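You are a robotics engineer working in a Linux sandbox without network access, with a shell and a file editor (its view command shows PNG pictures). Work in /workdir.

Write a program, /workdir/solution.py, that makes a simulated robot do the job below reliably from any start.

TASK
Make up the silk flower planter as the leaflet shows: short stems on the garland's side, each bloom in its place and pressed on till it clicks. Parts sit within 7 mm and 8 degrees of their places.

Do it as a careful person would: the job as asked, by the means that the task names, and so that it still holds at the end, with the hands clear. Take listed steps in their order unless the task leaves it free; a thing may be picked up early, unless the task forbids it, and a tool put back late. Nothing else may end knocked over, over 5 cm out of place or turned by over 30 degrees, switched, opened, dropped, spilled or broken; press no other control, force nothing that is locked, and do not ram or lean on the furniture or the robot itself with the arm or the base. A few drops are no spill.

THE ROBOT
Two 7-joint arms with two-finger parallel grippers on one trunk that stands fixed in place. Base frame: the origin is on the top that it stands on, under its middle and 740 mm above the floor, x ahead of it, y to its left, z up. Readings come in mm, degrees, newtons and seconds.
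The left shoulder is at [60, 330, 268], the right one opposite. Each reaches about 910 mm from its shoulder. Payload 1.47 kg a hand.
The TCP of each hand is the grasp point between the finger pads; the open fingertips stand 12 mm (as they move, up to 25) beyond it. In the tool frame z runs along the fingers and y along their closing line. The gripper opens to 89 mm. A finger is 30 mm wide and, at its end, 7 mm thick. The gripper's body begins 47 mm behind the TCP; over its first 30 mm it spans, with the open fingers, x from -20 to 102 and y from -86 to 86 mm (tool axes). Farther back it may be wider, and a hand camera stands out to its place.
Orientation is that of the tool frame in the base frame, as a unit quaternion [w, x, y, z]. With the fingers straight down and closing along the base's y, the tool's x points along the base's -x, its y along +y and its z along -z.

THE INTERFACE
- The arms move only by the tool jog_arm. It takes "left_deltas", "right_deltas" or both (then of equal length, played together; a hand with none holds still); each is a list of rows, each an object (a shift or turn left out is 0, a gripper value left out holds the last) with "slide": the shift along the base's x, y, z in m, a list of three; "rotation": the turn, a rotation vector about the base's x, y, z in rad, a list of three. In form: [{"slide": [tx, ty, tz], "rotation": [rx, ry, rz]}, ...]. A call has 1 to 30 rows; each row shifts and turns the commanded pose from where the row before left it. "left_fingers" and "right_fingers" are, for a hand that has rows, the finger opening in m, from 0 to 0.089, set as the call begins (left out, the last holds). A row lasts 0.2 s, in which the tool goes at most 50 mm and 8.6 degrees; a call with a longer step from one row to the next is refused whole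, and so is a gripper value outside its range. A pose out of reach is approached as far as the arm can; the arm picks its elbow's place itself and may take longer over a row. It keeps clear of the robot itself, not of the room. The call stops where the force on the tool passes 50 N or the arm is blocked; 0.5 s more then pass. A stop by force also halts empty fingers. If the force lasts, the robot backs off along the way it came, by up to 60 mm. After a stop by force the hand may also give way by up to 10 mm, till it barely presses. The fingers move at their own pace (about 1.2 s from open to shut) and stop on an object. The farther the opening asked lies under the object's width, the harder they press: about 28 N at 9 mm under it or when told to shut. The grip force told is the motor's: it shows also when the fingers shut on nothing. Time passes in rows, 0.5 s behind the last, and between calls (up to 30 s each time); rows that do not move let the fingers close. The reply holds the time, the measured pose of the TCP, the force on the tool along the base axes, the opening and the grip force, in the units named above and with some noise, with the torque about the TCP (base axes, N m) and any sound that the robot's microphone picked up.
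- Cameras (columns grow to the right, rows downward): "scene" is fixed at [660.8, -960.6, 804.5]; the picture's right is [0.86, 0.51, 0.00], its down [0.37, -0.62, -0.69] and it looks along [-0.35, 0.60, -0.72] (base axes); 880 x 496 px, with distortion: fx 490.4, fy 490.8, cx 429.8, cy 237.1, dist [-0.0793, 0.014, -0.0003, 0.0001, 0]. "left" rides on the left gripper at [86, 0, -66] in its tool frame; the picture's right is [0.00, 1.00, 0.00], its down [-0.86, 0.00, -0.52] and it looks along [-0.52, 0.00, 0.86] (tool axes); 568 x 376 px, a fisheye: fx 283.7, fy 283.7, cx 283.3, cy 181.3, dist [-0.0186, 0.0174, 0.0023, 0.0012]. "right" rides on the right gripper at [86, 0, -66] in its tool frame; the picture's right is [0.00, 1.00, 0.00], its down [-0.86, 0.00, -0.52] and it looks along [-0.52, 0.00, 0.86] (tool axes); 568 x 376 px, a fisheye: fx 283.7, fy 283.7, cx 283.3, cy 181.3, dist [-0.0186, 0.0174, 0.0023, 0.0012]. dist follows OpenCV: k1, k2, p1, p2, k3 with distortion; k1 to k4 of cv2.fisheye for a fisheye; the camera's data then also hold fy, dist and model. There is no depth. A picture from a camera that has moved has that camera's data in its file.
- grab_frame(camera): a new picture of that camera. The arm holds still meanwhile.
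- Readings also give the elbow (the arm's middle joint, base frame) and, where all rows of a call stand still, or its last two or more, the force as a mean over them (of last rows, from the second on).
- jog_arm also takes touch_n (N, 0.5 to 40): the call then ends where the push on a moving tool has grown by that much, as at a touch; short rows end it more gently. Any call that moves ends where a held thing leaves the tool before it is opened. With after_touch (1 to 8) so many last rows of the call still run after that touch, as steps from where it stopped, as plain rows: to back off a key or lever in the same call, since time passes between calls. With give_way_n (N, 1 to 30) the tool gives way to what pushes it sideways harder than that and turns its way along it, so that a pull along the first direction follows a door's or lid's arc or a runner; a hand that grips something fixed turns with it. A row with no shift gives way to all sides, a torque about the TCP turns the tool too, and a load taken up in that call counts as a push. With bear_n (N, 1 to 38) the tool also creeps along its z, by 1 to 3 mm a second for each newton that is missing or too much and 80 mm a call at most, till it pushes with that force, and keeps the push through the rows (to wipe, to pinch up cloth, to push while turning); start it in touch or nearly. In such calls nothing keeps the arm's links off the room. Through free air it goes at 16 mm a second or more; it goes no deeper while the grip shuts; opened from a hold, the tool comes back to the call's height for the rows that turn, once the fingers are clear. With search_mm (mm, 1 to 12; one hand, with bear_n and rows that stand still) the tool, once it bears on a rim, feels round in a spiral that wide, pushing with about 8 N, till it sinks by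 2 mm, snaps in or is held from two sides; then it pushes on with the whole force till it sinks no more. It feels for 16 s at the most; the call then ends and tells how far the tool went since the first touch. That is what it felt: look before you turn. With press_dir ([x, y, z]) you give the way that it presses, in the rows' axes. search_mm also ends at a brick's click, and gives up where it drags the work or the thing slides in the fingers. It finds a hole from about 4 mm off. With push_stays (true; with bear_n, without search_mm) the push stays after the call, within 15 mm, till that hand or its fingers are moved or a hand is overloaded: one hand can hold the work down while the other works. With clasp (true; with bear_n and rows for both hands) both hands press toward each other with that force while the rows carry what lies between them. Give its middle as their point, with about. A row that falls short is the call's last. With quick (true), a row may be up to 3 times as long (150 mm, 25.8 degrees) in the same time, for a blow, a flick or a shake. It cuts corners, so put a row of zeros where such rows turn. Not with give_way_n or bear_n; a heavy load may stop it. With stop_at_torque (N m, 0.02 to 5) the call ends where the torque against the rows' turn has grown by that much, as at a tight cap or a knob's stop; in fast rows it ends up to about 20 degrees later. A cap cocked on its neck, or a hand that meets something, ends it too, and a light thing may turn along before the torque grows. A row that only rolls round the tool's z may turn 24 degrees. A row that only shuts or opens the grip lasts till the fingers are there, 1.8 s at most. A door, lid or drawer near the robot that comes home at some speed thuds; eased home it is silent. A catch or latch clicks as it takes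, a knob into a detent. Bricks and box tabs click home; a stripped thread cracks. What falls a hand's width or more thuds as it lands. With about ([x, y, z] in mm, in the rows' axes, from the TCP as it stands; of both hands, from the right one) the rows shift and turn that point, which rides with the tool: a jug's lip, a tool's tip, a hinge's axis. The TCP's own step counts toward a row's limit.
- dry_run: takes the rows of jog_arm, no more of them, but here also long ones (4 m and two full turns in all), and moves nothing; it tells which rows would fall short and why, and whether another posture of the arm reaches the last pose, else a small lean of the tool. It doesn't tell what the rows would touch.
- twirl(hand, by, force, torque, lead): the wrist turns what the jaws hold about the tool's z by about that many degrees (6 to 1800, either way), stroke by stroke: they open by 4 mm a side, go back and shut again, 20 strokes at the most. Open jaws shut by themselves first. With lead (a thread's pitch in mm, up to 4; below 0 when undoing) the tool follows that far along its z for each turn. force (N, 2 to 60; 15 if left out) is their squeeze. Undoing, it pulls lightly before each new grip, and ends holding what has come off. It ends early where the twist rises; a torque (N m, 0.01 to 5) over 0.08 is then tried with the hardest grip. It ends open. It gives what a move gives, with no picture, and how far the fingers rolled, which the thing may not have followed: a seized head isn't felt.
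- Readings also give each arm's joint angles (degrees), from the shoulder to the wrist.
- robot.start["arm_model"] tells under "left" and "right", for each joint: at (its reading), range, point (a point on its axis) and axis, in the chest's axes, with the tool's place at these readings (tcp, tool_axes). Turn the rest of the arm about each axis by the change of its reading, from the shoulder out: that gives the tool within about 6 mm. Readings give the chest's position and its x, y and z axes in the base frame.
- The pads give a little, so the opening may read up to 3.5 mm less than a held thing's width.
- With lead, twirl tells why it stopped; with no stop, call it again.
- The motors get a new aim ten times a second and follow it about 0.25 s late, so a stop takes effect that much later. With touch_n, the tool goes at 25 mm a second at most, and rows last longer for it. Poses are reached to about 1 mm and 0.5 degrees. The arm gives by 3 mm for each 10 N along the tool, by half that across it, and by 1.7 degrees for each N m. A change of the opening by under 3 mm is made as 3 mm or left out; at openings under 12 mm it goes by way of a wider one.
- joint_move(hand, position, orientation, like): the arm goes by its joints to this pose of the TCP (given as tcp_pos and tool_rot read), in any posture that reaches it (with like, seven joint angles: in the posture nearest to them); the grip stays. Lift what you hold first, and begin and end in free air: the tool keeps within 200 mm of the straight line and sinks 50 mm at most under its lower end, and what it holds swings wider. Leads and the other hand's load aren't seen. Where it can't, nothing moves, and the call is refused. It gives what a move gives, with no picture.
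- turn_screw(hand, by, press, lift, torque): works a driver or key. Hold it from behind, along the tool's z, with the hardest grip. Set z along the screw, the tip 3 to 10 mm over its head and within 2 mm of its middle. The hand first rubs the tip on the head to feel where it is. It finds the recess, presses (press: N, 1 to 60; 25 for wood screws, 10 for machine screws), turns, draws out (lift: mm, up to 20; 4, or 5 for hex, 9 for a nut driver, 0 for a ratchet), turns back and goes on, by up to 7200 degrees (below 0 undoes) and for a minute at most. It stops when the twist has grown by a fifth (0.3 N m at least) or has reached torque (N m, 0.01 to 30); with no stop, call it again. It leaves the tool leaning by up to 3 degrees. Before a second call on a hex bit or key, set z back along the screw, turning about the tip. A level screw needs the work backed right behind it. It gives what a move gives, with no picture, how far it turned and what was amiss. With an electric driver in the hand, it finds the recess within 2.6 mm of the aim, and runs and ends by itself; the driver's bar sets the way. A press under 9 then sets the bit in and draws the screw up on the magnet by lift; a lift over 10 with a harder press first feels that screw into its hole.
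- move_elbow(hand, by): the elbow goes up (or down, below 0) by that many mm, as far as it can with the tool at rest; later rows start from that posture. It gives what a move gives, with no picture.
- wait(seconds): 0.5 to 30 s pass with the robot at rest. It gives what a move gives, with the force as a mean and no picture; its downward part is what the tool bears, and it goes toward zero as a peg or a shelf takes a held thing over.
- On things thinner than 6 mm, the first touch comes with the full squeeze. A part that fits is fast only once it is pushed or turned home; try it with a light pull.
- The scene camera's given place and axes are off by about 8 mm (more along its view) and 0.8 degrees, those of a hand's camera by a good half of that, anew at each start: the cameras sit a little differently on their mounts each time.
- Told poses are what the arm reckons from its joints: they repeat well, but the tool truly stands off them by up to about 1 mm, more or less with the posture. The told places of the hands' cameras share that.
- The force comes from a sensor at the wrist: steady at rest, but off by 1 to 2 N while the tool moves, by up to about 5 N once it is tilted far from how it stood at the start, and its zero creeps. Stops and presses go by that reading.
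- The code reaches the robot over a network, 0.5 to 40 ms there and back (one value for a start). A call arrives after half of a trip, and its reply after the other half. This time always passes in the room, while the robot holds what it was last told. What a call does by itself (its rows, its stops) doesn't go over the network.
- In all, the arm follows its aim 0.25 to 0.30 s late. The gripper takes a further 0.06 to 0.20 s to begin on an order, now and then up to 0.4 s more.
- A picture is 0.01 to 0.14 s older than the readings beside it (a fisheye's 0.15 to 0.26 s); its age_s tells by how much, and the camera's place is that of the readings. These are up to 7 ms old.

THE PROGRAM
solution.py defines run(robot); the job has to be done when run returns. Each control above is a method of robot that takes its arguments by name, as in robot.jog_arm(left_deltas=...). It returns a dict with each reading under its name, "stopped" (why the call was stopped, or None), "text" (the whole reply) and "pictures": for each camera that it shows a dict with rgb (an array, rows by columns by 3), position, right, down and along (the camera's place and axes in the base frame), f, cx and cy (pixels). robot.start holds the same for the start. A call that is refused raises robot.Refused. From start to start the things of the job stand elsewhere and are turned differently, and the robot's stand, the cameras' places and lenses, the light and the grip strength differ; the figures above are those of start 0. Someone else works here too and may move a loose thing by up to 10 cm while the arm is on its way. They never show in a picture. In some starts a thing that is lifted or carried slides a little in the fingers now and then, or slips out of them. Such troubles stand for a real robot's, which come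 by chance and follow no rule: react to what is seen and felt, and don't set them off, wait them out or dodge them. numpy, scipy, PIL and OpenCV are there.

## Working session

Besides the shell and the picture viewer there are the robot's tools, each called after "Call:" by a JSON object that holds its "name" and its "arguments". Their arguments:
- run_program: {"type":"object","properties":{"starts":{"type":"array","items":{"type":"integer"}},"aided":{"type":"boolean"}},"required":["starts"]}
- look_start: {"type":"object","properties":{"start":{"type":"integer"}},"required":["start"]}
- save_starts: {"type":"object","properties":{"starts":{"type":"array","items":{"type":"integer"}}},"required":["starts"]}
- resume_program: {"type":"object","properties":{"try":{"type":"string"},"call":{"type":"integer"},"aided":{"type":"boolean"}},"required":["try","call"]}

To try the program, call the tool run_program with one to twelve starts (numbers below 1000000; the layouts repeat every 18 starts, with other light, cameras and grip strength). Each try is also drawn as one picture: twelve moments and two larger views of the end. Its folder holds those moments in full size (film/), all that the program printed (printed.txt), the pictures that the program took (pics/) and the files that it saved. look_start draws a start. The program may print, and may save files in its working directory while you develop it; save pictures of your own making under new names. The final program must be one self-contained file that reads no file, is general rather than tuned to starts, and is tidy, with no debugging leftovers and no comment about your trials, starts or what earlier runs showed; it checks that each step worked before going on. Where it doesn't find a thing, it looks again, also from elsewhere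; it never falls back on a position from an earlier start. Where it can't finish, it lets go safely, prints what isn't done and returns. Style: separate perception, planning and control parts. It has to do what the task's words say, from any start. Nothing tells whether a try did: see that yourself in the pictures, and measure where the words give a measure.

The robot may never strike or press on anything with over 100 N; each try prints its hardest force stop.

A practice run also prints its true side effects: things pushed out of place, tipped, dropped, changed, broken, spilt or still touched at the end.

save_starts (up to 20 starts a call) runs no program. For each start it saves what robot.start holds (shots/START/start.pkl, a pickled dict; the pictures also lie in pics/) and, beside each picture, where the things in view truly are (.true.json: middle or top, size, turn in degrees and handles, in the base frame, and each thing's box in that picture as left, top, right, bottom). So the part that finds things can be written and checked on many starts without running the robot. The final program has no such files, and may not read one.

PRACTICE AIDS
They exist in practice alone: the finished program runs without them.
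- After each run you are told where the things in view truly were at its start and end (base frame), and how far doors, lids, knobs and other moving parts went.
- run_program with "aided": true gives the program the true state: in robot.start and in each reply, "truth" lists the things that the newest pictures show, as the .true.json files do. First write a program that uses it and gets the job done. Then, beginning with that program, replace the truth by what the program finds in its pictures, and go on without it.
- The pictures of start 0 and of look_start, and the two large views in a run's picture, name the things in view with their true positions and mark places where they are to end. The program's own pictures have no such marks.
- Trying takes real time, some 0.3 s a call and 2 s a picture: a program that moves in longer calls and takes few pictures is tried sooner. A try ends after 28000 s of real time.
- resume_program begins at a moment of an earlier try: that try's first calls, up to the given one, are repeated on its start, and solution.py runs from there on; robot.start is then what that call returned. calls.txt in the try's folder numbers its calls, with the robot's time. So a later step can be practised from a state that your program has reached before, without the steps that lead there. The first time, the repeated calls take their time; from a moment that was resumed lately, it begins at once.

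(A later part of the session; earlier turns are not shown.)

```bash
cd /workdir && cat src/e_find.py src/f_scene.py
```

```text
class Hull:
    """The space over the table that no view shows to be empty, colour by colour, apart from what is known."""
    COARSE, FINE = 9.0, 3.0

    def __init__(self, views, table, crates, known):
        self.views, self.table = views, table
        self.walls = [wall for crate in crates for wall in crate.walls()]
        self.pale = [crate.box for crate in crates if crate.kind in ("planter", "leaflet")]
        self.solids = [solid for crate in crates for solid in crate.solids()] + known
        cells = table.points(self.COARSE, np.arange(self.COARSE / 2, 200, self.COARSE)).reshape(-1, 3)
        self.cells = cells[table.holds(cells, 10)]
        self.classes = shown(views, self.cells, grow=4)

    def _kept(self, points, colours, grow):
        classes = shown(self.views, points, self.walls, grow)
        if colours == WHITE:
            for row, view in zip(classes, self.views):
                eye = view.pose.p
                ground = eye + (points - eye) * (eye[2] / np.maximum(eye[2] - points[:, 2:], 1))
                pale = [np.isfinite(box.crossed(eye, points)) for box in self.pale] + [~self.table.holds(ground, 25)]
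                row[np.any(pale, 0) & (row & WHITE > 0)] = 0
        yes, no = votes(classes, colours)
        return points[(yes >= 2) & (yes >= 4 * no + 1)]

    def points(self, colours):
        yes, no = votes(self.classes, colours, TABLE)
        cells = self.cells[(yes >= 2) & (yes > 2 * no)]
        cells = self._kept(cells[clearance(self.solids, cells, 0.0) > -2], colours, 4)
        points = (cells[:, None] + self.FINE * grid(*[(-1, 0, 1)] * 3).reshape(-1, 3) @ self.table.frame.R.T).reshape(-1, 3)
        return self._kept(points[clearance(self.solids, points, 0.0) > 2.5], colours, 0)


def longest_line(points):
    """A point on, and the way of, the longest unbroken straight row of the points, and that row's points."""
    a = points[RANDOM.integers(len(points), size=4000)]
    b = points[RANDOM.integers(len(points), size=4000)]
    pairs = np.flatnonzero((norm(a - b) > 30) & (norm(a - b) < 170))[:700]
    best = (0, None)
    for start, way in zip(a[pairs], unit(b - a)[pairs]):
        along = (points - start) @ way
        close = (norm(points - start - along[:, None] * way) < 3.5) & (np.abs(along) < 190)
        filled = np.bincount(((along[close] + 190) / 5).astype(int), minlength=77)
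        gains = np.cumsum(np.where(filled > 0, 1 + 0.03 * np.minimum(filled, 6), -0.8))
        end = np.argmax(gains - np.minimum.accumulate(gains))
        begin = np.argmin(gains[:end + 1])
        if gains[end] - gains[begin] > best[0]:
            best = gains[end] - gains[begin], close & (along + 190 > 5 * begin + 5) & (along + 190 < 5 * end + 5)
    return points[best[1]] if best[0] > 11 else None


def stems_on_line(middle, line, views, walls, kinds):
    """The stems along a line whose length and leaves suit the pictures best, each with its worth."""
    options = []
    for way in (line, -line):
        spots = middle + np.arange(-230.0, 230.0)[:, None] * way
        yes, no = votes(shown(views, spots, walls, grow=1), GREEN)
        green = np.cumsum(np.where(spots[:, 2] < -3, -3, (yes - 2 * no) / np.maximum(yes + 2 * no, 2)))
        ring = 9 * heading(np.arange(0, 360, 30.0)) @ axes_from(way, (0.36, 0.48, 0.8)).T
        yes, no = votes(shown(views, spots[:, None] + ring, walls), GREEN)
        leafy = np.cumsum(np.minimum((yes > no).mean(1), 0.4))
        for kind in kinds:
            length = STEM_LENGTH[kind]
            feet = np.arange(int(232 - length), 229)
            ends = feet + int(length)
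            floating = np.minimum(spots[feet, 2], spots[ends, 2]) > 42
            worth = (green[ends] - green[feet]) / 124 + (leafy[ends - 42] - leafy[ends - 60]) / 40 - 0.2 * floating
            peaks = np.flatnonzero(worth == ndimage.maximum_filter1d(worth, 13))
            options += [(worth[k], Part(kind, spots[feet[k]], way)) for k in peaks]
    options.sort(key=lambda option: -option[0])
    return [option for option in options[:5] if option[0] > options[0][0] - 0.3]


def best_stem(middle, line, views, walls, kinds=tuple(STEM_LENGTH)):
    """The stem that fits best along a line, the share of its outline that is seen, and its worth.

    A fit that leaves the line gives a better line, along which the ends are sought again."""
    for _ in range(3):
        options = [(*fit(stem, views, walls, reaches=(6, 4, 2)), worth)
                   for worth, stem in stems_on_line(middle, line, views, walls, kinds)]
        stem, share, worth = max(options, key=lambda option: 1.5 * option[1] + option[2])
        if share < 0.15 or norm(np.cross([stem.foot - middle, stem.tip - middle], line)).max() < 2:
            break
        middle, line = stem.middle, stem.axis
    return stem.placed(Pose(max(2.8 - stem.foot[2], 0) * UP)), share, worth


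def stem_at(place, views, walls):
    """The stem in a hole, where it may also stand too high or upside down, and the share of its outline that is seen."""
    rivals = [place, Part(place.kind, place.tip, -UP)] + [place.placed(Pose(rise * UP)) for rise in (12, 22, 32)]
    return max((fit(stem, views, walls, (2, 2, 2, 1.2, 1.2, 1e-3), Pose(place.at(HOLE_DEPTH)), reaches=(6, 4, 2))
                for stem in rivals), key=lambda found: found[1])


def find_stems(hull):
    """The stems, the surest first."""
    points, found = hull.points(GREEN), []
    for _ in range(18):
        row = longest_line(points) if len(points) > 20 else None
        if row is None:
            break
        line = np.linalg.svd(row - row.mean(0), full_matrices=False)[2][0]
        stem, share, worth = best_stem(row.mean(0), line, hull.views, hull.walls)
        taken = clearance([solid for _, seen in found for solid in seen.solids()], stem.probes(), 0.0)
        if share > 0.3 and share + worth > 1.0 and (taken < 3).mean() < 0.45:
            found.append((share, stem))
            points = points[clearance(stem.solids(), points, 0.0) > 4]
        points = points[cdist(points, row).min(1) > (2 if share > 0.3 else 6)]
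    return [stem for _, stem in sorted(found, key=lambda pair: -pair[0])]


SHIFT_ONLY = (10, 10, 15, 1e-3, 1e-3, 1e-3)


def find_blooms(hull, kind):
    """The blooms of one colour."""
    points, blooms = hull.points(COLOURS[kind]), []
    for _ in range(4):
        if len(points) < 250:
            break
        tries = points[RANDOM.integers(len(points), size=200)]
        middle = tries[np.argmax((cdist(tries, points) < 20).sum(1))]
        for _ in range(4):
            middle = points[norm(points - middle) < 26].mean(0)
        bloom, share = fit(Part(kind, middle - BLOOM_WAIST * UP, UP), hull.views, hull.walls, SHIFT_ONLY)
        filled = (norm(points - bloom.middle) < 24).sum() > 350
        if share > 0.4 and filled and all(norm(bloom.middle - seen.middle) > 30 for seen in blooms):
            blooms.append(bloom)
        points = points[norm(points - middle) > 30]
    return blooms


def socket_evidence(middle, axes, views, walls):
    """For each axis that a bloom with this middle may have, how well the views show its socket there."""
    sockets = middle - axes * (BLOOM_WAIST - 4.5)
    probes = sockets[:, None] + 2.5 * grid(*[(-1, 1)] * 3).reshape(-1, 3)
    evidence = np.zeros(len(axes))
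    for view, classes in zip(views, shown(views, probes, walls)):
        sight = unit(probes - view.pose.p)
        beyond = np.maximum(((probes - middle) * sight).sum(-1, keepdims=True), 0)
        bare = norm(probes - beyond * sight - middle) > BLOOM_WIDTH / 2 - 3
        evidence += (np.where(classes & (GREEN | OLIVE) > 0, 1.0, -0.7 * (classes > 0)) * bare).mean(1)
    return evidence


def study_bloom(bloom, views, walls, ground):
    """The bloom with its lean, which its socket and its height give away, and the share of its outline that is seen."""
    def merit(middle, axes):
        height, leans = min(middle[2] - ground, BLOOM_WAIST), angle_between(axes, UP)
        likely = sum(np.exp(-((leans - lean) / 18) ** 2 - ((height - waist) / 6) ** 2) for lean, waist in BLOOM_RESTS.items())
        return socket_evidence(middle, axes, views, walls) / len(views) + 0.25 * likely

    middle = fit(bloom, views, walls, SHIFT_ONLY, reaches=(16, 12, 8, 5, 3))[0].middle
    starts = [(middle, UP, SHIFT_ONLY), (middle, -UP, SHIFT_ONLY)]
    lying = level(middle) + (ground + BLOOM_RESTS[ON_ITS_SIDE]) * UP
    for at, leans, doubt in ((middle, range(12, 170, 12), (5, 5, 5, 8, 8, 8)), (lying, [ON_ITS_SIDE], (5, 5, 0.5, 1, 1, 12))):
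        slanted = np.array([turn(heading(yaw), lean) @ UP for lean in leans for yaw in range(0, 360, 12)])
        starts.append((at, slanted[np.argmax(merit(at, slanted))], doubt))
    fits = [fit(Part(bloom.kind, at - BLOOM_WAIST * axis, axis), views, walls, doubt, reaches=(5, 3, 2)) for at, axis, doubt in starts]
    fits = fits[:2] + [(seen, share) for seen, share in fits[2:] if 9 < seen.lean < 165]
    return max(fits, key=lambda found: found[1] + 0.4 * merit(found[0].middle, found[0].axis[None])[0])


def study_holder(holder, views, walls=()):
    """The holder on whichever side it lies, which its outline and its holes tell; and the share of that outline."""
    options = []
    for roll in (0, 90, 180, 270):
        seen, share = fit(holder.rolled(roll), views, walls, reaches=(6, 4, 2))
        sights = [view.pose.p - seen.middle for view in views]
        facing = sum(norm(sight) < 500 and angle_between(sight, seen.pose.R[:, 2]) < 56 for sight in sights)
        placed, count = fit_holes(seen, views, doubt=(2, 2, 2, 1, 1, 1))
        options.append((share + 0.3 * (count - 1.5 * facing) / (4 * facing + 2) + 0.03 * (roll == 0), placed, share))
    return max(options, key=lambda option: option[0])[1:]


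def tumbled_holder(views, table):
    """The holder however it lies, sought along the space that shows its colour; None if it isn't seen."""
    points = kept = Hull(views, table, [], []).points(OLIVE)
    for radius in (150, 80, 55, 45):
        if len(kept) < 4000:
            return None
        middle = np.median(kept, 0)
        line = np.linalg.svd(kept - middle, full_matrices=False)[2][0]
        kept = points[(norm(np.cross(points - middle, line)) < radius) & (norm(points - middle) < 170)]
    rough = Crate("holder", Pose(kept.mean(0), axes_from(UP - line * line[2], line)) * Pose(-SIZES["holder"][2] / 2 * UP))
    fits = [fit(rough.rolled(roll), views, reaches=(18, 11, 6, 3)) for roll in range(0, 180, 20)]
    holder, share = study_holder(max(fits, key=lambda found: found[1])[0], views)
    return holder if share > 0.25 else None


def find_holder(views, table, floor):
    """The holder, which is expected to stand on a floor of this height. Its holes tell whether it does."""
    holder, count = find_crate("holder", views, table, floor=floor, least=0.6), 0
    if holder:
        holder, count = fit_holes(holder, views, reach=14, doubt=(10, 10, 10, 2, 2, 5))
    if count < 8 or holder.lean > 3 or abs(holder.pose.p[2] - floor) > 4:
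        holder = tumbled_holder(views, table) or holder
    if holder is None:
        return None
    for height in (0.0, PLANTER_FLOOR):
        standing = Crate("holder", upright(level(holder.pose.p) + height * UP, bearing(holder.pose.R[:, 0])), height > 0)
        if abs(holder.pose.p[2] - height) < 4 and holder.lean < 3:
            if not standing.seated or presence(planter_round(standing), views, [standing.box]) > 0:
                return fit_holes(standing, views)[0]
    return replace(holder, seated=False)


def planter_round(holder):
    return Crate("planter", upright(level(holder.pose.p), bearing(holder.pose.R[:, 0])))


# How a part may have slid along itself (mm) or turned between the pads (degrees); the first is none.
SLIPS = [(0, 0)] + [(0, twist) for twist in (-8, 8, -16, 16, -24, 24)] + [(slide, 0) for slide in (-6, 6, -12, 12)]


def study_load(load, view):
    """The load as the hand's own picture shows it, in the tool frame; None if it isn't there."""
    believed = load.placed(view.tool)
    if load.kind == "holder":
        seen, count = fit_holes(believed, [view.bare()], reach=15, doubt=(8, 0.5, 3, 0.2, 4, 0.2))
        if seen.pose.gap(believed.pose)[1] < 2.2:
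            seen, count = fit_holes(believed, [view.bare()], reach=15, doubt=(8, 0.5, 3, 0.2, 0.2, 0.2))
        return seen.placed(view.tool.inverse()) if count >= 2 else None
    along = (np.array([0, 0, fingertip(7) - 8]) - load.foot) @ load.axis
    pivot, bare = view.tool * Pose(load.at(along), axes_from(load.axis, (0, 1, 0))), [view.bare()]
    doubt = (0.5, 1.0, 3.0, 3.0, 1.5, 1e-3) if load.is_stem else (1.0, 1.5, 1.5, 3.0, 5.0, 1e-3)
    starts = [pivot.nudged([0, 0, slide, twist, 0, 0]) for slide, twist in SLIPS]
    fits = [fit(believed.placed(start * pivot.inverse()), bare, (), doubt, start, reaches=(10, 6, 3, 2)) for start in starts]
    seen, share = max(fits, key=lambda found: found[1])
    if share < max(fits[0][1] + 0.14, 0.66):
        seen, share = fits[0]
    return seen.placed(view.tool.inverse()) if share > 0.13 else None
@dataclass
class Scene:
    """What is known of the things on the table. Mounted parts are kept by (hole, kind), in the holder's frame.

    A hole is unchecked from when a stem is brought to it till it has been looked at closely."""
    table: Table
    fixtures: list
    crates: dict = field(default_factory=dict)
    loose: list = field(default_factory=list)
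    mounted: dict = field(default_factory=dict)
    unchecked: set = field(default_factory=set)
    views: list = field(default_factory=list)
    garland_known: bool = False

    @property
    def holder(self):
        return self.crates["holder"]

    @property
    def seated(self):
        return "holder" in self.crates and self.holder.seated

    def things(self):
        return [*self.crates.values(), *self.loose, *(self.standing(*key) for key in self.mounted)]

    def room(self, without=()):
        """The solids that stand on the table, and the wall."""
        return [self.table.wall()] + [solid for thing in self.things() if thing not in without for solid in thing.solids()]

    def walls(self, without=None):
        return [wall for crate in self.crates.values() if crate is not without for wall in crate.walls()]

    def ground(self, point):
        """The height of the top under a point."""
        boxes = [crate.box for kind, crate in self.crates.items() if kind in ("block", "board", "holder")]
        tops = [box.bounds[1][2] for box in boxes if box.distance(np.array([*point[:2], box.pose.p[2]])) < 0]
        return max(tops, default=0.0)

    def standing(self, hole, kind):
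        return self.mounted[hole, kind].placed(self.holder.pose)

    def place(self, hole, kind):
        """Where a part belongs."""
        if kind == "holder":
            return Crate(kind, self.crates["planter"].pose.shifted(PLANTER_FLOOR * UP), seated=True)
        if kind in STEM_LENGTH:
            return Part(kind, self.holder.pose.out(HOLES[hole] - HOLE_DEPTH * UP), UP)
        return Part(kind, self.standing(hole, stem_for(hole)).tip - (PIN + 1) * UP, UP)

    def open_steps(self):
        """For each of the leaflet's steps that isn't done, the parts still wanted, by hole."""
        steps = [{hole: kind for hole, kind in step.items() if not ((hole, kind) in self.mounted or kind == "holder" and self.seated)}
                 for step in STEPS]
        return [step for step in steps if step]

    def wanted(self):
        return Counter(kind for step in self.open_steps() for kind in step.values() if kind != "holder")

    def unseen(self, held=()):
        """The kinds of things that should be on the table, unless they are held, and have not been found."""
        wanted = Counter(["holder", "planter", "leaflet", "block", "board"]) + self.wanted()
        return list((wanted - Counter(thing.kind for thing in [*self.crates.values(), *self.loose, *held])).elements())

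    def add(self, thing):
        if isinstance(thing, Crate):
            self.crates[thing.kind] = thing
        else:
            self.loose.append(thing)

    def remove(self, thing):
        if isinstance(thing, Crate):
            del self.crates[thing.kind]
        else:
            self.loose.remove(thing)

    def mount(self, hole, part):
        self.mounted[hole, part.kind] = part.placed(self.holder.pose.inverse())

    def take_stock(self, views):
        """Find everything afresh in pictures of the whole table."""
        self.views = views
        self._find_crates(views)
        for hole in self.unchecked:
            self.mount(hole, self.place(hole, stem_for(hole)))
        for hole, kind in list(self.mounted):
            part = self.standing(hole, kind)
            if presence(part, views, self.walls()) < -0.2 or hole in self.unchecked and stem_at(part, views, self.walls())[1] < 0.25:
                del self.mounted[hole, kind]
        standing = [solid for key in self.mounted for solid in self.standing(*key).solids()]
        hull = Hull(views, self.table, self.crates.values(), self.fixtures + standing)
        self.loose = []
        for part in find_stems(hull) + [bloom for kind in BLOOMS for bloom in find_blooms(hull, kind)]:
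            ground = self.ground(part.middle)
            if not part.is_stem and part.middle[2] - ground < BLOOM_WAIST - 4:
                part, _ = study_bloom(part, views, self.walls(), ground)
            if sum(part.kind == known.kind for known in self.loose) < self.wanted()[part.kind]:
                self.loose.append(part)

    def _find_crates(self, views):
        """A crate that is too much hidden to be found is kept where it was, as long as its colour shows there."""
        former = self.crates
        if self.garland_known:
            self._follow_planter(views)
        else:
            holder = find_holder(views, self.table, PLANTER_FLOOR if self.seated else 0.0)
            self.crates = {"holder": holder} if holder else {}
        for kind in ("leaflet", "planter", "block", "board"):
            walls = [known.box for known in self.crates.values()]
            crate = planter_round(self.holder) if kind == "planter" and self.seated else find_crate(kind, views, self.table, walls)
            if kind in former and (crate is None or norm(crate.middle - former[kind].middle) > 150):
                crate = former[kind] if presence(former[kind], views, walls) > 0 else crate
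            if crate:
                self.crates[kind] = fit_rim(crate, views) if kind == "planter" else crate

    def _follow_planter(self, views):
        """Keep the seated holder where it is known to be, unless the views show it elsewhere."""
        holder, count = fit_holes(self.holder, views)
        if count < 8:
            holder = find_crate("holder", views, self.table, floor=PLANTER_FLOOR, least=0.6) or self.holder
            holder = self.holder.placed(self.holder.motion_to(fit_holes(holder, views, reach=14)[0]))
        distance, angle = holder.pose.gap(self.holder.pose)
        self.crates = {"holder": holder if distance > 6 or angle > 3 else self.holder}

    def confirm(self, views, near, reach=260.0):
        """Make sure that the things near a point are still where they were seen."""
        for thing in self.things():
            if norm(thing.middle - near) < reach and thing.kind != "leaflet":
                if presence(thing, views, self.walls(thing)) < (0 if isinstance(thing, Crate) else -0.3):
                    raise Trouble(f"{name(thing)} is no longer where it was seen")

    def restudy(self, thing, views):
        """Place a loose thing anew by close pictures."""
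        walls = self.walls(thing)
        if thing.kind == "holder" and thing.lean < 3:
            seen, count = fit_holes(thing, views, reach=12, doubt=(10, 10, 3, 1, 1, 5))
            sure = count >= 3
        elif thing.kind == "holder":
            seen, share = study_holder(thing, views, walls)
            sure = share > 0.25
        elif thing.is_stem:
            seen, share, _ = best_stem(thing.middle, thing.axis, views, walls, [thing.kind])
            sure = share > 0.3
        else:
            seen, share = study_bloom(thing, views, walls, self.ground(thing.middle))
            sure = share > 0.3
        if not sure:
            raise Trouble(f"{name(thing)} is not made out from close by")
        self.remove(thing)
        self.add(seen)
        return seen

    def restudy_holder(self, views):
        """Place the seated holder anew by its empty holes."""
        holder, count = fit_holes(self.holder, views, reach=9, doubt=(3, 3, 1, 0.05, 0.05, 1))
        if count < 2:
            raise Trouble("the holder's holes are not where they were seen")
        self.crates["holder"] = holder

    def restudy_stem(self, hole, views):
        """Place a mounted stem anew; it may lean a little in its hole."""
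        stem = self.standing(hole, stem_for(hole))
        blooms = [Box(Pose(part.middle), [-17] * 3, [17] * 3) for part in self.things() if part.kind in BLOOMS]
        stem, share = fit(stem, views, self.walls() + blooms, (2, 2, 1.5, 1, 1, 1e-3), Pose(stem.at(HOLE_DEPTH)), reaches=(6, 3, 2))
        if share < 0.25:
            raise Trouble(f"the stem in hole {hole} is not where it was seen")
        self.mount(hole, stem)

    def check_hole(self, hole, views):
        """Count the stem in a hole as mounted if close pictures show it at the bottom, and else as loose."""
        place = self.place(hole, stem_for(hole))
        stem, share = stem_at(place, views, self.walls())
        self.unchecked.remove(hole)
        del self.mounted[hole, place.kind]
        if share < 0.35:
            raise Trouble(f"no stem is seen standing in hole {hole}")
        if abs(stem.tip[2] - place.tip[2]) < 5:
            self.mount(hole, stem)
        else:
            self.add(stem)

    def turn_to_garland(self, views):
        """Set the holder's -y on the garland's side, if the views tell which that is."""
        planter = Crate("planter", self.holder.placed(self.holder.motion_to(self.crates["planter"])).pose)
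        front, back = garland_shares(planter, views, self.walls(self.crates["planter"]))
        self.garland_known = max(np.nan_to_num([front, back])) > 0.05
        if np.nan_to_num(back) > np.nan_to_num(front):
            self.crates["holder"] = replace(self.holder, pose=self.holder.frames()[1])


def stem_for(hole):
    return "long" if hole % 2 else "short"


def name(thing):
    return f"the {thing.kind}" + (" stem" if thing.kind in STEM_LENGTH else " bloom" if thing.kind in BLOOMS else "")
```

```bash
cd /workdir && cat src/s_job.py
```

```text
SAFE_HEIGHT, SURVEY_HEIGHT = 313.0, 425.0
HEXAGONS = np.vstack([np.zeros(3), heading(np.array([0, 180, 60, 240, 120, 300])),
                      1.73 * heading(np.array([30, 210, 330, 150, 90, 270])), 2 * heading(np.array([0, 180]))])


class Job:
    """The leaflet's steps. One hand works while the other waits; after any trouble the table is looked over anew."""
    MOST_TROUBLES, MOST_MOVES = 14, 60

    def __init__(self, robot):
        self.rig = Rig(robot)
        self.scene = self.hand = self.hold = self.taken = None
        self.surveyed, self.way_back, self.misses = False, [], []
        self.calibrated, self.refined = set(), set()
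        self.setbacks = Trouble, robot.Refused, ValueError, LookupError

    # ---- The whole job

    def run(self):
        troubles, in_doubt = 0, True
        for _ in range(self.MOST_MOVES):
            try:
                if in_doubt:
                    self.recover()
                    self.survey()
                    self.put_loads_aside()
                    in_doubt = False
                if self.scene.open_steps():
                    self.advance()
                else:
                    self.check_result()
                    break
            except self.setbacks as trouble:
                print(f"Trouble: {trouble}.")
                in_doubt, troubles = True, troubles + 1
                if troubles > self.MOST_TROUBLES:
                    break
        self.finish()

    def advance(self):
        """Do the next thing that the leaflet asks for, or prepare it."""
        scene, step = self.scene, self.scene.open_steps()[0]
        if scene.seated and not scene.garland_known:
            return self.find_garland()
        for hole, _ in scene.mounted:
            if hole in scene.unchecked:
                return self.check_stem(hole)
        if scene.seated and not scene.mounted:
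            for hand in (other(self.hand), self.hand):
                self.refine_camera(hand)
        hole, plan = self.choose(step)
        plan = self.pick(plan)
        if plan is None:
            return
        if not plan.mounting:
            self.set_down([plan.place])
        elif step[hole] == "holder":
            self.seat_holder(plan)
        elif step[hole] in STEM_LENGTH:
            self.plant_stem(plan, hole)
        else:
            self.press_bloom(plan, hole)

    def choose(self, step):
        """The hole to work toward, the farthest first, and the transfer to make for it."""
        places = {hole: self.scene.place(hole, kind) for hole, kind in step.items()}
        shoulder = self.rig.arms[self.nearest_hand()].shoulder
        for hole in sorted(places, key=lambda hole: -norm(places[hole].middle - shoulder)):
            plan = self.planner().next_move(step[hole], places[hole])
            if plan:
                return hole, plan
        raise Trouble(f"no way is found to bring {name(places[hole])} to its place")

    def check_result(self):
        """Look the finished planter over from both ends of its front."""
        self.use(self.nearest_hand())
        middle = self.scene.holder.pose.out((0, 0, 150))
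        views = self.inspect(middle, 270, 45, bearing(self.scene.holder.pose.R[:, 1]))
        for key in self.scene.mounted:
            if presence(self.scene.standing(*key), views, self.scene.walls()) < 0:
                raise Trouble(f"{name(self.scene.mounted[key])} is not at hole {key[0]}")

    def finish(self):
        try:
            self.recover()
            self.put_loads_aside()
            if self.hand:
                self.park(self.hand)
        except self.setbacks as trouble:
            print(f"The hand stays where it is: {trouble}.")
        steps = self.scene.open_steps() if self.scene else STEPS
        print("Not done: " + ", ".join(kind for step in steps for kind in step.values()) if steps else "The planter is made up.")

    def recover(self):
        """Open fingers that have lost their load, and draw back into free air."""
        rig = self.rig
        for hand, load in rig.held().items():
            if not rig.grips(hand, load.kind):
                rig.loads[hand] = None
                rig.fingers(hand, self.hold.opening)
        while self.way_back:
            rig.feel(self.hand, self.way_back.pop(), 15.0)

    def put_loads_aside(self):
        for hand in self.rig.held():
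            self.use(hand)
            self.set_down(resting_places(self.scene, self.taken, self.rig.arms[hand].shoulder))

    # ---- Arms

    def room(self):
        if self.surveyed:
            return self.scene.room() + [TABLE_TOP]
        return [self.scene.table.wall(), TABLE_TOP, Unexplored(self.scene.table, [arm.shoulder for arm in self.rig.arms.values()])]

    def space(self):
        return self.rig.space(self.hand, self.room())

    def nearest_hand(self):
        table = self.scene.table
        work = self.scene.crates["planter"].middle if "planter" in self.scene.crates else table.frame.out([*(table.low + table.high) / 2, 0])
        return min(HANDS, key=lambda hand: norm(self.rig.arms[hand].shoulder - work))

    def planner(self):
        """A planner that counts on the working arm making way for the other."""
        rig, stations = self.rig, {}
        for hand in (self.nearest_hand(), other(self.nearest_hand())):
            rest = rig.solids(other(hand))[:None if hand == self.hand else 1]
            stations[hand] = Space(rig.arms[hand], hand_spheres(50), [], rest), rig.joints(hand)
        return Planner(self.scene, stations, self.misses)

    def park(self, hand):
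        table, space = self.scene.table, self.rig.space(hand, self.room())
        middle = table.frame.into(self.rig.arms[self.nearest_hand()].shoulder)[0]
        work = Box(table.frame, (middle - 420, table.low[1] + 140, 0), (middle + 420, table.high[1] - 150, 600))
        self.rig.travel(space, parking(space, self.rig.joints(hand), work))

    def use(self, hand):
        if hand != self.hand:
            self.hand = hand
            self.park(other(hand))

    # ---- Looking

    def go_to_any(self, space, poses, costs, near=None):
        """Go to the handiest of the poses that the arm can get to, in a posture like the one given. False if to none."""
        here = self.rig.joints(space.arm.hand) if near is None else near
        for _ in range(3):
            found = poses and best_posture(space, here, poses, costs)
            if not found:
                break
            try:
                self.rig.travel(space, found[1])
                return True
            except NoWay:
                costs = costs + [300 * (norm(pose.p - poses[found[0]].p) < 90) for pose in poses]
        return False

    def look_at(self, target, distance, slant, bearings, near=None, line=np.zeros(3)):
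        """Close pictures of a point, one for each yaw and side of it that the hand can get to."""
        views = []
        for yaw, side in bearings:
            if self.go_to_any(self.space(), *viewpoints(target, distance, slant, yaw, side, views, self.scene.room(), line), near):
                views.append(self.rig.photo(self.hand))
        return views

    def inspect(self, target, distance, slant, yaw, near=None, line=np.zeros(3)):
        """Close pictures of a point from either side of a yaw."""
        views = self.look_at(target, distance, slant, [(yaw, -1), (yaw, 1)], near, line)
        if not views:
            raise Trouble("no free place is found to look from")
        return views

    def look_round(self, target, distance, yaw):
        return self.look_at(target, distance, 20, [(yaw + turned, 0) for turned in (0, 120, 240)])

    def survey(self):
        """Look the table over from above, with more pictures and with the other hand as long as something is missing."""
        rig = self.rig
        overview = rig.photo("scene")
        if self.scene is None:
            feet = [Turned(level(arm.shoulder), UP, [(0, 75), (300, 75)]) for arm in rig.arms.values()]
            self.scene = Scene(find_table(overview), CAMERA_POLE + feet)
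        scene = self.scene
        held = list(rig.held().values())
        height = SURVEY_HEIGHT + 70 * len(held)
        for hand in HANDS:
            self.rise(hand, height + 15)
        self.surveyed, views = False, []
        coverage = Coverage(spots_to_survey(overview, scene.table, [arm.shoulder for arm in rig.arms.values()]), height)
        near = self.nearest_hand()
        for hand, most in ((near, 9), (other(near), 4), (near, 6), (other(near), 5)):
            self.use(hand)
            views += self.sweep(coverage, most)
            if not self.calibrated:
                views += self.calibrate(find_crate("holder", views, scene.table, least=0.5), views, 330)
            elif hand not in self.calibrated:
                self.compare(views)
            scene.take_stock([view for view in views if any(view.camera is rig.cameras[known] for known in self.calibrated)])
            if not scene.unseen(held):
                break
            coverage.wanted += 1
        needed = ["holder", "planter"] + [kind for step in scene.open_steps()[:1] for kind in step.values()]
        if any(kind not in [thing.kind for thing in [*scene.crates.values(), *scene.loose, *held]] for kind in needed):
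            raise Trouble("not found: " + ", ".join(scene.unseen(held)))
        self.surveyed = True

    def rise(self, hand, height):
        """Bring a hand up over whatever may stand on the table."""
        rig = self.rig
        space = rig.space(hand, (self.scene.room() if self.scene.crates else [self.scene.table.wall()]) + [TABLE_TOP])
        pose = rig.pose(hand)
        lack = SAFE_HEIGHT - (pose.out(space.tool_spheres[:, :3])[:, 2] - space.tool_spheres[:, 3]).min()
        if lack > 0 and lack < 60 and follow(space, rig.joints(hand), [pose.shifted(lack * UP)]) is not None:
            rig.glide(hand, pose.shifted(lack * UP))
        elif lack > 0:
            poses = [looking(level(pose.p) + shift + height * UP, 0, 25, yaw) for yaw in range(0, 360, 45) for shift in 90 * HEXAGONS[:7]]
            self.go_to_any(space, poses, np.zeros(len(poses)))

    def sweep(self, coverage, most):
        rig, hand = self.rig, self.hand
        if not rig.loads[hand]:
            rig.fingers(hand, WIDE_OPEN)
        views = [rig.photo(hand)]
        coverage.add(views[0])
        while len(views) <= most and self.go_to_any(self.space(), *coverage.viewpoints(views[0])):
            views.append(rig.photo(hand))
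            coverage.add(views[-1])
        for view in views:
            view.renew()
        return views

    def calibrate(self, holder, views, distance):
        """Learn how the hand's camera sits from pictures of the holder's holes; returns the pictures taken for it."""
        if holder is None:
            return []
        camera, former = self.rig.cameras[self.hand], self.rig.cameras[self.hand].correction
        close = self.look_round(holder.pose.out((0, 0, SIZES["holder"][2])), distance, bearing(holder.pose.R[:, 1]))
        for reach in (18, 5):
            holder, count = fit_holes(holder, [view for view in views + close if view.camera is camera], [camera], reach)
        if count >= 8 and camera.plausible:
            self.calibrated.add(self.hand)
        else:
            camera.correct(former)
        return close

    def compare(self, views):
        """Learn how the hand's camera sits from its pictures of things that the other camera has placed."""
        camera = self.rig.cameras[self.hand]
        own = [view for view in views if view.camera is camera]
        if own and fit_camera(own, [thing for thing in self.scene.things() if thing.kind != "leaflet"]) > 150 and camera.plausible:
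            self.calibrated.add(self.hand)
        else:
            camera.correct(np.zeros(6))

    def refine_camera(self, hand):
        """Calibrate from close by, once, if that hand can get there."""
        holder = self.scene.holder
        if hand not in self.refined and holder.lean < 3 and norm(level(holder.middle - self.rig.arms[hand].shoulder)) < 820:
            self.use(hand)
            self.scene.confirm(self.calibrate(holder, self.scene.views, 210), holder.middle)
            self.refined.add(hand)

    def find_garland(self):
        self.use(self.nearest_hand())
        planter, views = self.scene.crates["planter"], []
        shoulder = self.rig.arms[self.hand].shoulder
        for side, along in itertools.product((1, -1), (0, 1)):
            inward = planter.pose.R[:, 1] * np.sign(planter.pose.R[:, 1] @ (planter.middle - shoulder)) * side
            views += self.look_at(planter.middle - 38 * inward, 210, 52, [(bearing(inward), along)])
            self.scene.confirm(views[-1:], planter.middle)
            self.scene.turn_to_garland(views)
            if self.scene.garland_known:
                return
        raise Trouble("the garland is not seen on either side")

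    # ---- Picking

    def pick(self, plan):
        """Look closely at the thing, plan anew, and take it up. Returns the plan that is followed, if one is left."""
        rig, scene, hand = self.rig, self.scene, plan.hand
        self.refine_camera(hand)
        self.use(hand)
        if hand not in self.calibrated:
            self.compare(self.look_round(plan.thing.middle, 300, yaw_of(plan.pick.goal)))
        thing = self.study(plan.thing, plan.pick)
        plan = self.planner().transfer(hand, thing, plan.place, plan.mounting)
        if plan is None:
            return None
        self.hold, self.taken, visit = plan.hold, thing, plan.pick
        self.misses.append(visit.goal)
        rig.fingers(hand, self.hold.opening)
        rig.travel(self.space(), visit.posture)
        view = rig.photo(hand)
        scene.confirm([view], thing.middle)
        self.way_back = [visit.aside]
        self.grip(visit.goal, thing)
        rig.loads[hand] = thing.placed(rig.pose(hand).inverse())
        scene.remove(thing)
        self.way_back = [visit.aloft, visit.above]
        self.withdraw()
        if not rig.grips(hand, thing.kind):
            raise Trouble(f"{name(thing)} did not come along")
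        self.misses.pop()
        return plan

    def study(self, thing, visit):
        """The thing as it shows from the side on which it is to be taken and, if it lies askew, from others."""
        scene, is_stem = self.scene, thing.kind in STEM_LENGTH
        slant = 20 if thing.kind == "holder" else 28 if is_stem and thing.lean > 45 else 55
        views = self.inspect(thing.middle, 200, slant, yaw_of(visit.goal), visit.posture, thing.axis if is_stem else np.zeros(3))
        if thing.kind == "holder" and thing.lean > 3:
            views += self.look_at(thing.middle, 230, 45, [(bearing(thing.pose.R[:, 0]) + side, 0) for side in (90, -90)])
        scene.confirm(views, thing.middle)
        thing = scene.restudy(thing, views if len(views) > 1 else views + scene.views)
        if thing.kind in BLOOMS and 20 < thing.lean < 160:
            thing = scene.restudy(thing, views + self.inspect(thing.middle, 200, 55, bearing(thing.axis)))
        return thing

    def grip(self, goal, thing):
        rig, hand = self.rig, self.hand
        short = rig.feel(hand, goal, 5.0, creep=8)
        if short > 3.5 or rig.pose(hand).gap(goal)[0] > 4.5:
            raise Trouble(f"the fingers came to a stop {short:.0f} mm short of {name(thing)}")
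        if rig.state["stopped"]:
            rig.shift(hand, 1.5 * UP)
        width = rig.fingers(hand, self.hold.squeeze)
        if not rig.grips(hand, thing.kind):
            rig.fingers(hand, self.hold.opening)
            raise Trouble(f"the fingers closed to {width:.0f} mm on {name(thing)}")

    def withdraw(self):
        while self.way_back:
            self.rig.glide(self.hand, self.way_back.pop(), touch=12.0)

    # ---- Putting

    def check_load(self, view):
        """Take in how the load lies in the fingers now."""
        rig, hand = self.rig, self.hand
        if not rig.grips(hand, rig.loads[hand].kind):
            raise Trouble(f"{name(rig.loads[hand])} is no longer in the hand")
        rig.loads[hand] = study_load(rig.loads[hand], view) or rig.loads[hand]
        self.hold = replace(self.hold, load=rig.loads[hand])

    def bring(self, places):
        """Carry the load to just above the first of the places that the arm can reach.

        Returns that place, the visit, and a picture from there."""
        rig, hand = self.rig, self.hand
        for place in places:
            space = self.space()
            visit = best_visit(space, rig.joints(hand), put_visits(self.scene.room(), self.hold, place), picking=False)
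            if visit:
                rig.travel(space, visit.posture)
                self.way_back = [visit.aloft]
                rig.glide(hand, visit.above)
                view = rig.photo(hand)
                self.check_load(view)
                self.scene.confirm([view], place.middle)
                return place, visit, view
        raise Trouble(f"{name(rig.loads[hand])} can't be brought to its place as it is held")

    def aim(self, visit, place):
        """The tool pose, like the visit's, at which the load as it lies now is let go at the place."""
        held = self.rig.loads[self.hand].placed(visit.goal)
        goal = held.motion_to(drop_point(self.hold, place)) * visit.goal
        distance, angle = goal.gap(visit.goal)
        if distance > 14 or angle > 10:
            raise Trouble(f"{name(place)} has shifted in the hand")
        return goal

    def let_go(self, visit):
        rig, hand = self.rig, self.hand
        rig.fingers(hand, self.hold.opening)
        rig.loads[hand] = None
        self.way_back = [rig.pose(hand).shifted(visit.aside.p - visit.goal.p)]
        self.withdraw()

    def probe(self, goal, depth, spacing, touch):
        """Lower the load past a rim that lies so far above the goal. Where it meets the rim, try beside; where it catches
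        just below, push a little harder.

        Returns the goal as far aside as it went in."""
        rig, hand = self.rig, self.hand
        for offset in spacing * HEXAGONS @ turn(UP, yaw_of(goal)).T:
            aim = goal.shifted(offset)
            rig.glide(hand, aim.shifted((depth + 4) * UP))
            short = rig.feel(hand, aim.shifted((depth - 7) * UP), touch, creep=11)
            if 2.5 <= short < 5:
                short = rig.feel(hand, aim.shifted((depth - 7) * UP), 2 * touch, creep=5)
            if short < 2.5:
                return aim
            rig.shift(hand, (aim.p[2] + depth + 4 - rig.pose(hand).p[2]) * UP)
        raise Trouble(f"{name(rig.loads[hand])} does not go in")

    def sink(self, goal, touch, leeway):
        """Lower the load to the goal or till it bears, which must be within the leeway."""
        short = self.rig.feel(self.hand, goal, touch, creep=8)
        if short > leeway:
            raise Trouble(f"{name(self.rig.loads[self.hand])} sticks {short:.0f} mm above its place")

    def seat_holder(self, plan):
        scene, planter = self.scene, self.scene.crates["planter"]
        views = self.inspect(planter.middle + 26 * UP, 250, 25, yaw_of(plan.put.goal), near=plan.put.posture)
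        scene.confirm(views, planter.middle)
        self.check_load(views[-1])
        scene.add(fit_rim(planter, views))
        place, visit, _ = self.bring([scene.place(None, "holder")])
        self.sink(self.enter_planter(self.aim(visit, place), drop_point(self.hold, place)), 8.0, 12.0)
        scene.add(planter_round(self.rig.held()[self.hand]))
        scene.add(scene.place(None, "holder"))
        self.let_go(visit)

    def enter_planter(self, goal, holder):
        """Dip a corner of the holder in, bring it up against the end wall and then the side wall, and level it.

        Returns the goal as far aside as the walls turned out to be."""
        rig, hand = self.rig, self.hand
        entry = best_entry(rig.space(hand, self.room(), hand_spheres(rig.opening(hand))), rig.joints(hand), goal, holder)
        leans, offset, stroke = entry.leans(), entry.first_offset(), entry.STANDOFF + entry.PLAY + 2.5
        rig.glide(hand, entry.pose(leans[0], offset + (entry.DIP + 6) * UP))
        self.sink(entry.pose(leans[0], offset), 4.0, 2.5)
        for wall, lean, then in zip((entry.end, entry.side), leans, leans[1:]):
            short = rig.feel(hand, entry.pose(lean, offset + stroke * wall), 4.0, creep=stroke)
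            offset = offset + (stroke - short + entry.DIP * (lean @ UP) @ wall - entry.PLAY) * wall
            rig.glide(hand, entry.pose(then, offset))
        return goal.shifted(level(offset))

    def plant_stem(self, plan, hole):
        scene, kind = self.scene, plan.thing.kind
        top = scene.holder.pose.out(HOLES[hole])
        views = self.inspect(top, 200, 28, yaw_of(plan.put.goal), near=plan.put.posture)
        scene.confirm(views, top)
        self.check_load(views[-1])
        scene.restudy_holder(views)
        place, visit, _ = self.bring([scene.place(hole, kind)])
        goal, depth = self.aim(visit, place), sunk(drop_point(self.hold, place))
        scene.unchecked.add(hole)
        self.sink(self.probe(goal, depth, 3.5, 3.5), 4.0, max(depth - 14, 3))
        scene.mount(hole, place)
        self.let_go(visit)

    def check_stem(self, hole):
        """See whether a stem has sunk to the bottom of its hole."""
        place = self.scene.place(hole, stem_for(hole))
        self.scene.check_hole(hole, self.inspect(place.at(place.length - 45), 190, 60, yaw_of(self.rig.pose(self.hand))))

    def press_bloom(self, plan, hole):
        rig, scene, hand, kind = self.rig, self.scene, self.hand, plan.thing.kind
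        tip = scene.standing(hole, stem_for(hole)).tip
        views = self.inspect(tip - 15 * UP, 170, 58, yaw_of(plan.put.goal), near=plan.put.posture)
        scene.confirm(views, tip)
        self.check_load(views[-1])
        scene.restudy_stem(hole, views)
        _, visit, view = self.bring([scene.place(hole, kind)])
        scene.restudy_stem(hole, views + [view.bare()] * 3)
        place = scene.place(hole, kind)
        idle = rig.force(hand)
        self.press(self.probe(self.aim(visit, place), sunk(place), 2.5, 3.0), idle)
        scene.mount(hole, place)
        self.let_go(visit)

    def press(self, goal, idle):
        """Push the bloom straight down, bit by bit, till it clicks; then take the push off."""
        rig, hand = self.rig, self.hand
        start = asked = rig.pose(hand).p
        try:
            while not rig.heard("snap"):
                here = rig.pose(hand).p
                if norm(rig.force(hand) - idle) > 42 or here[2] < goal.p[2] - 9:
                    raise Trouble(f"{name(rig.loads[hand])} does not click")
                step = 0.7 * level(start - here) - 1.2 * UP
                rig.shift(hand, step)
                asked = asked + step
        finally:
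            if not rig.state["stopped"]:
                rig.shift(hand, rig.pose(hand).p - asked)

    def set_down(self, places):
        """Put the load on the table. One that meets it early, as it lies askew in the fingers, is pressed level."""
        place, visit, _ = self.bring(places)
        goal = self.aim(visit, place).shifted(-1.0 * UP)
        if self.rig.feel(self.hand, goal, 3.5, creep=8) > 8:
            self.rig.feel(self.hand, goal, 8.0, creep=8)
        self.scene.add(place)
        self.let_go(visit)


def yaw_of(tool):
    """The way that the hand's camera faces, seen from above."""
    return bearing(tool.R[:, 1]) - 90


def run(robot):
    Job(robot).run()
```

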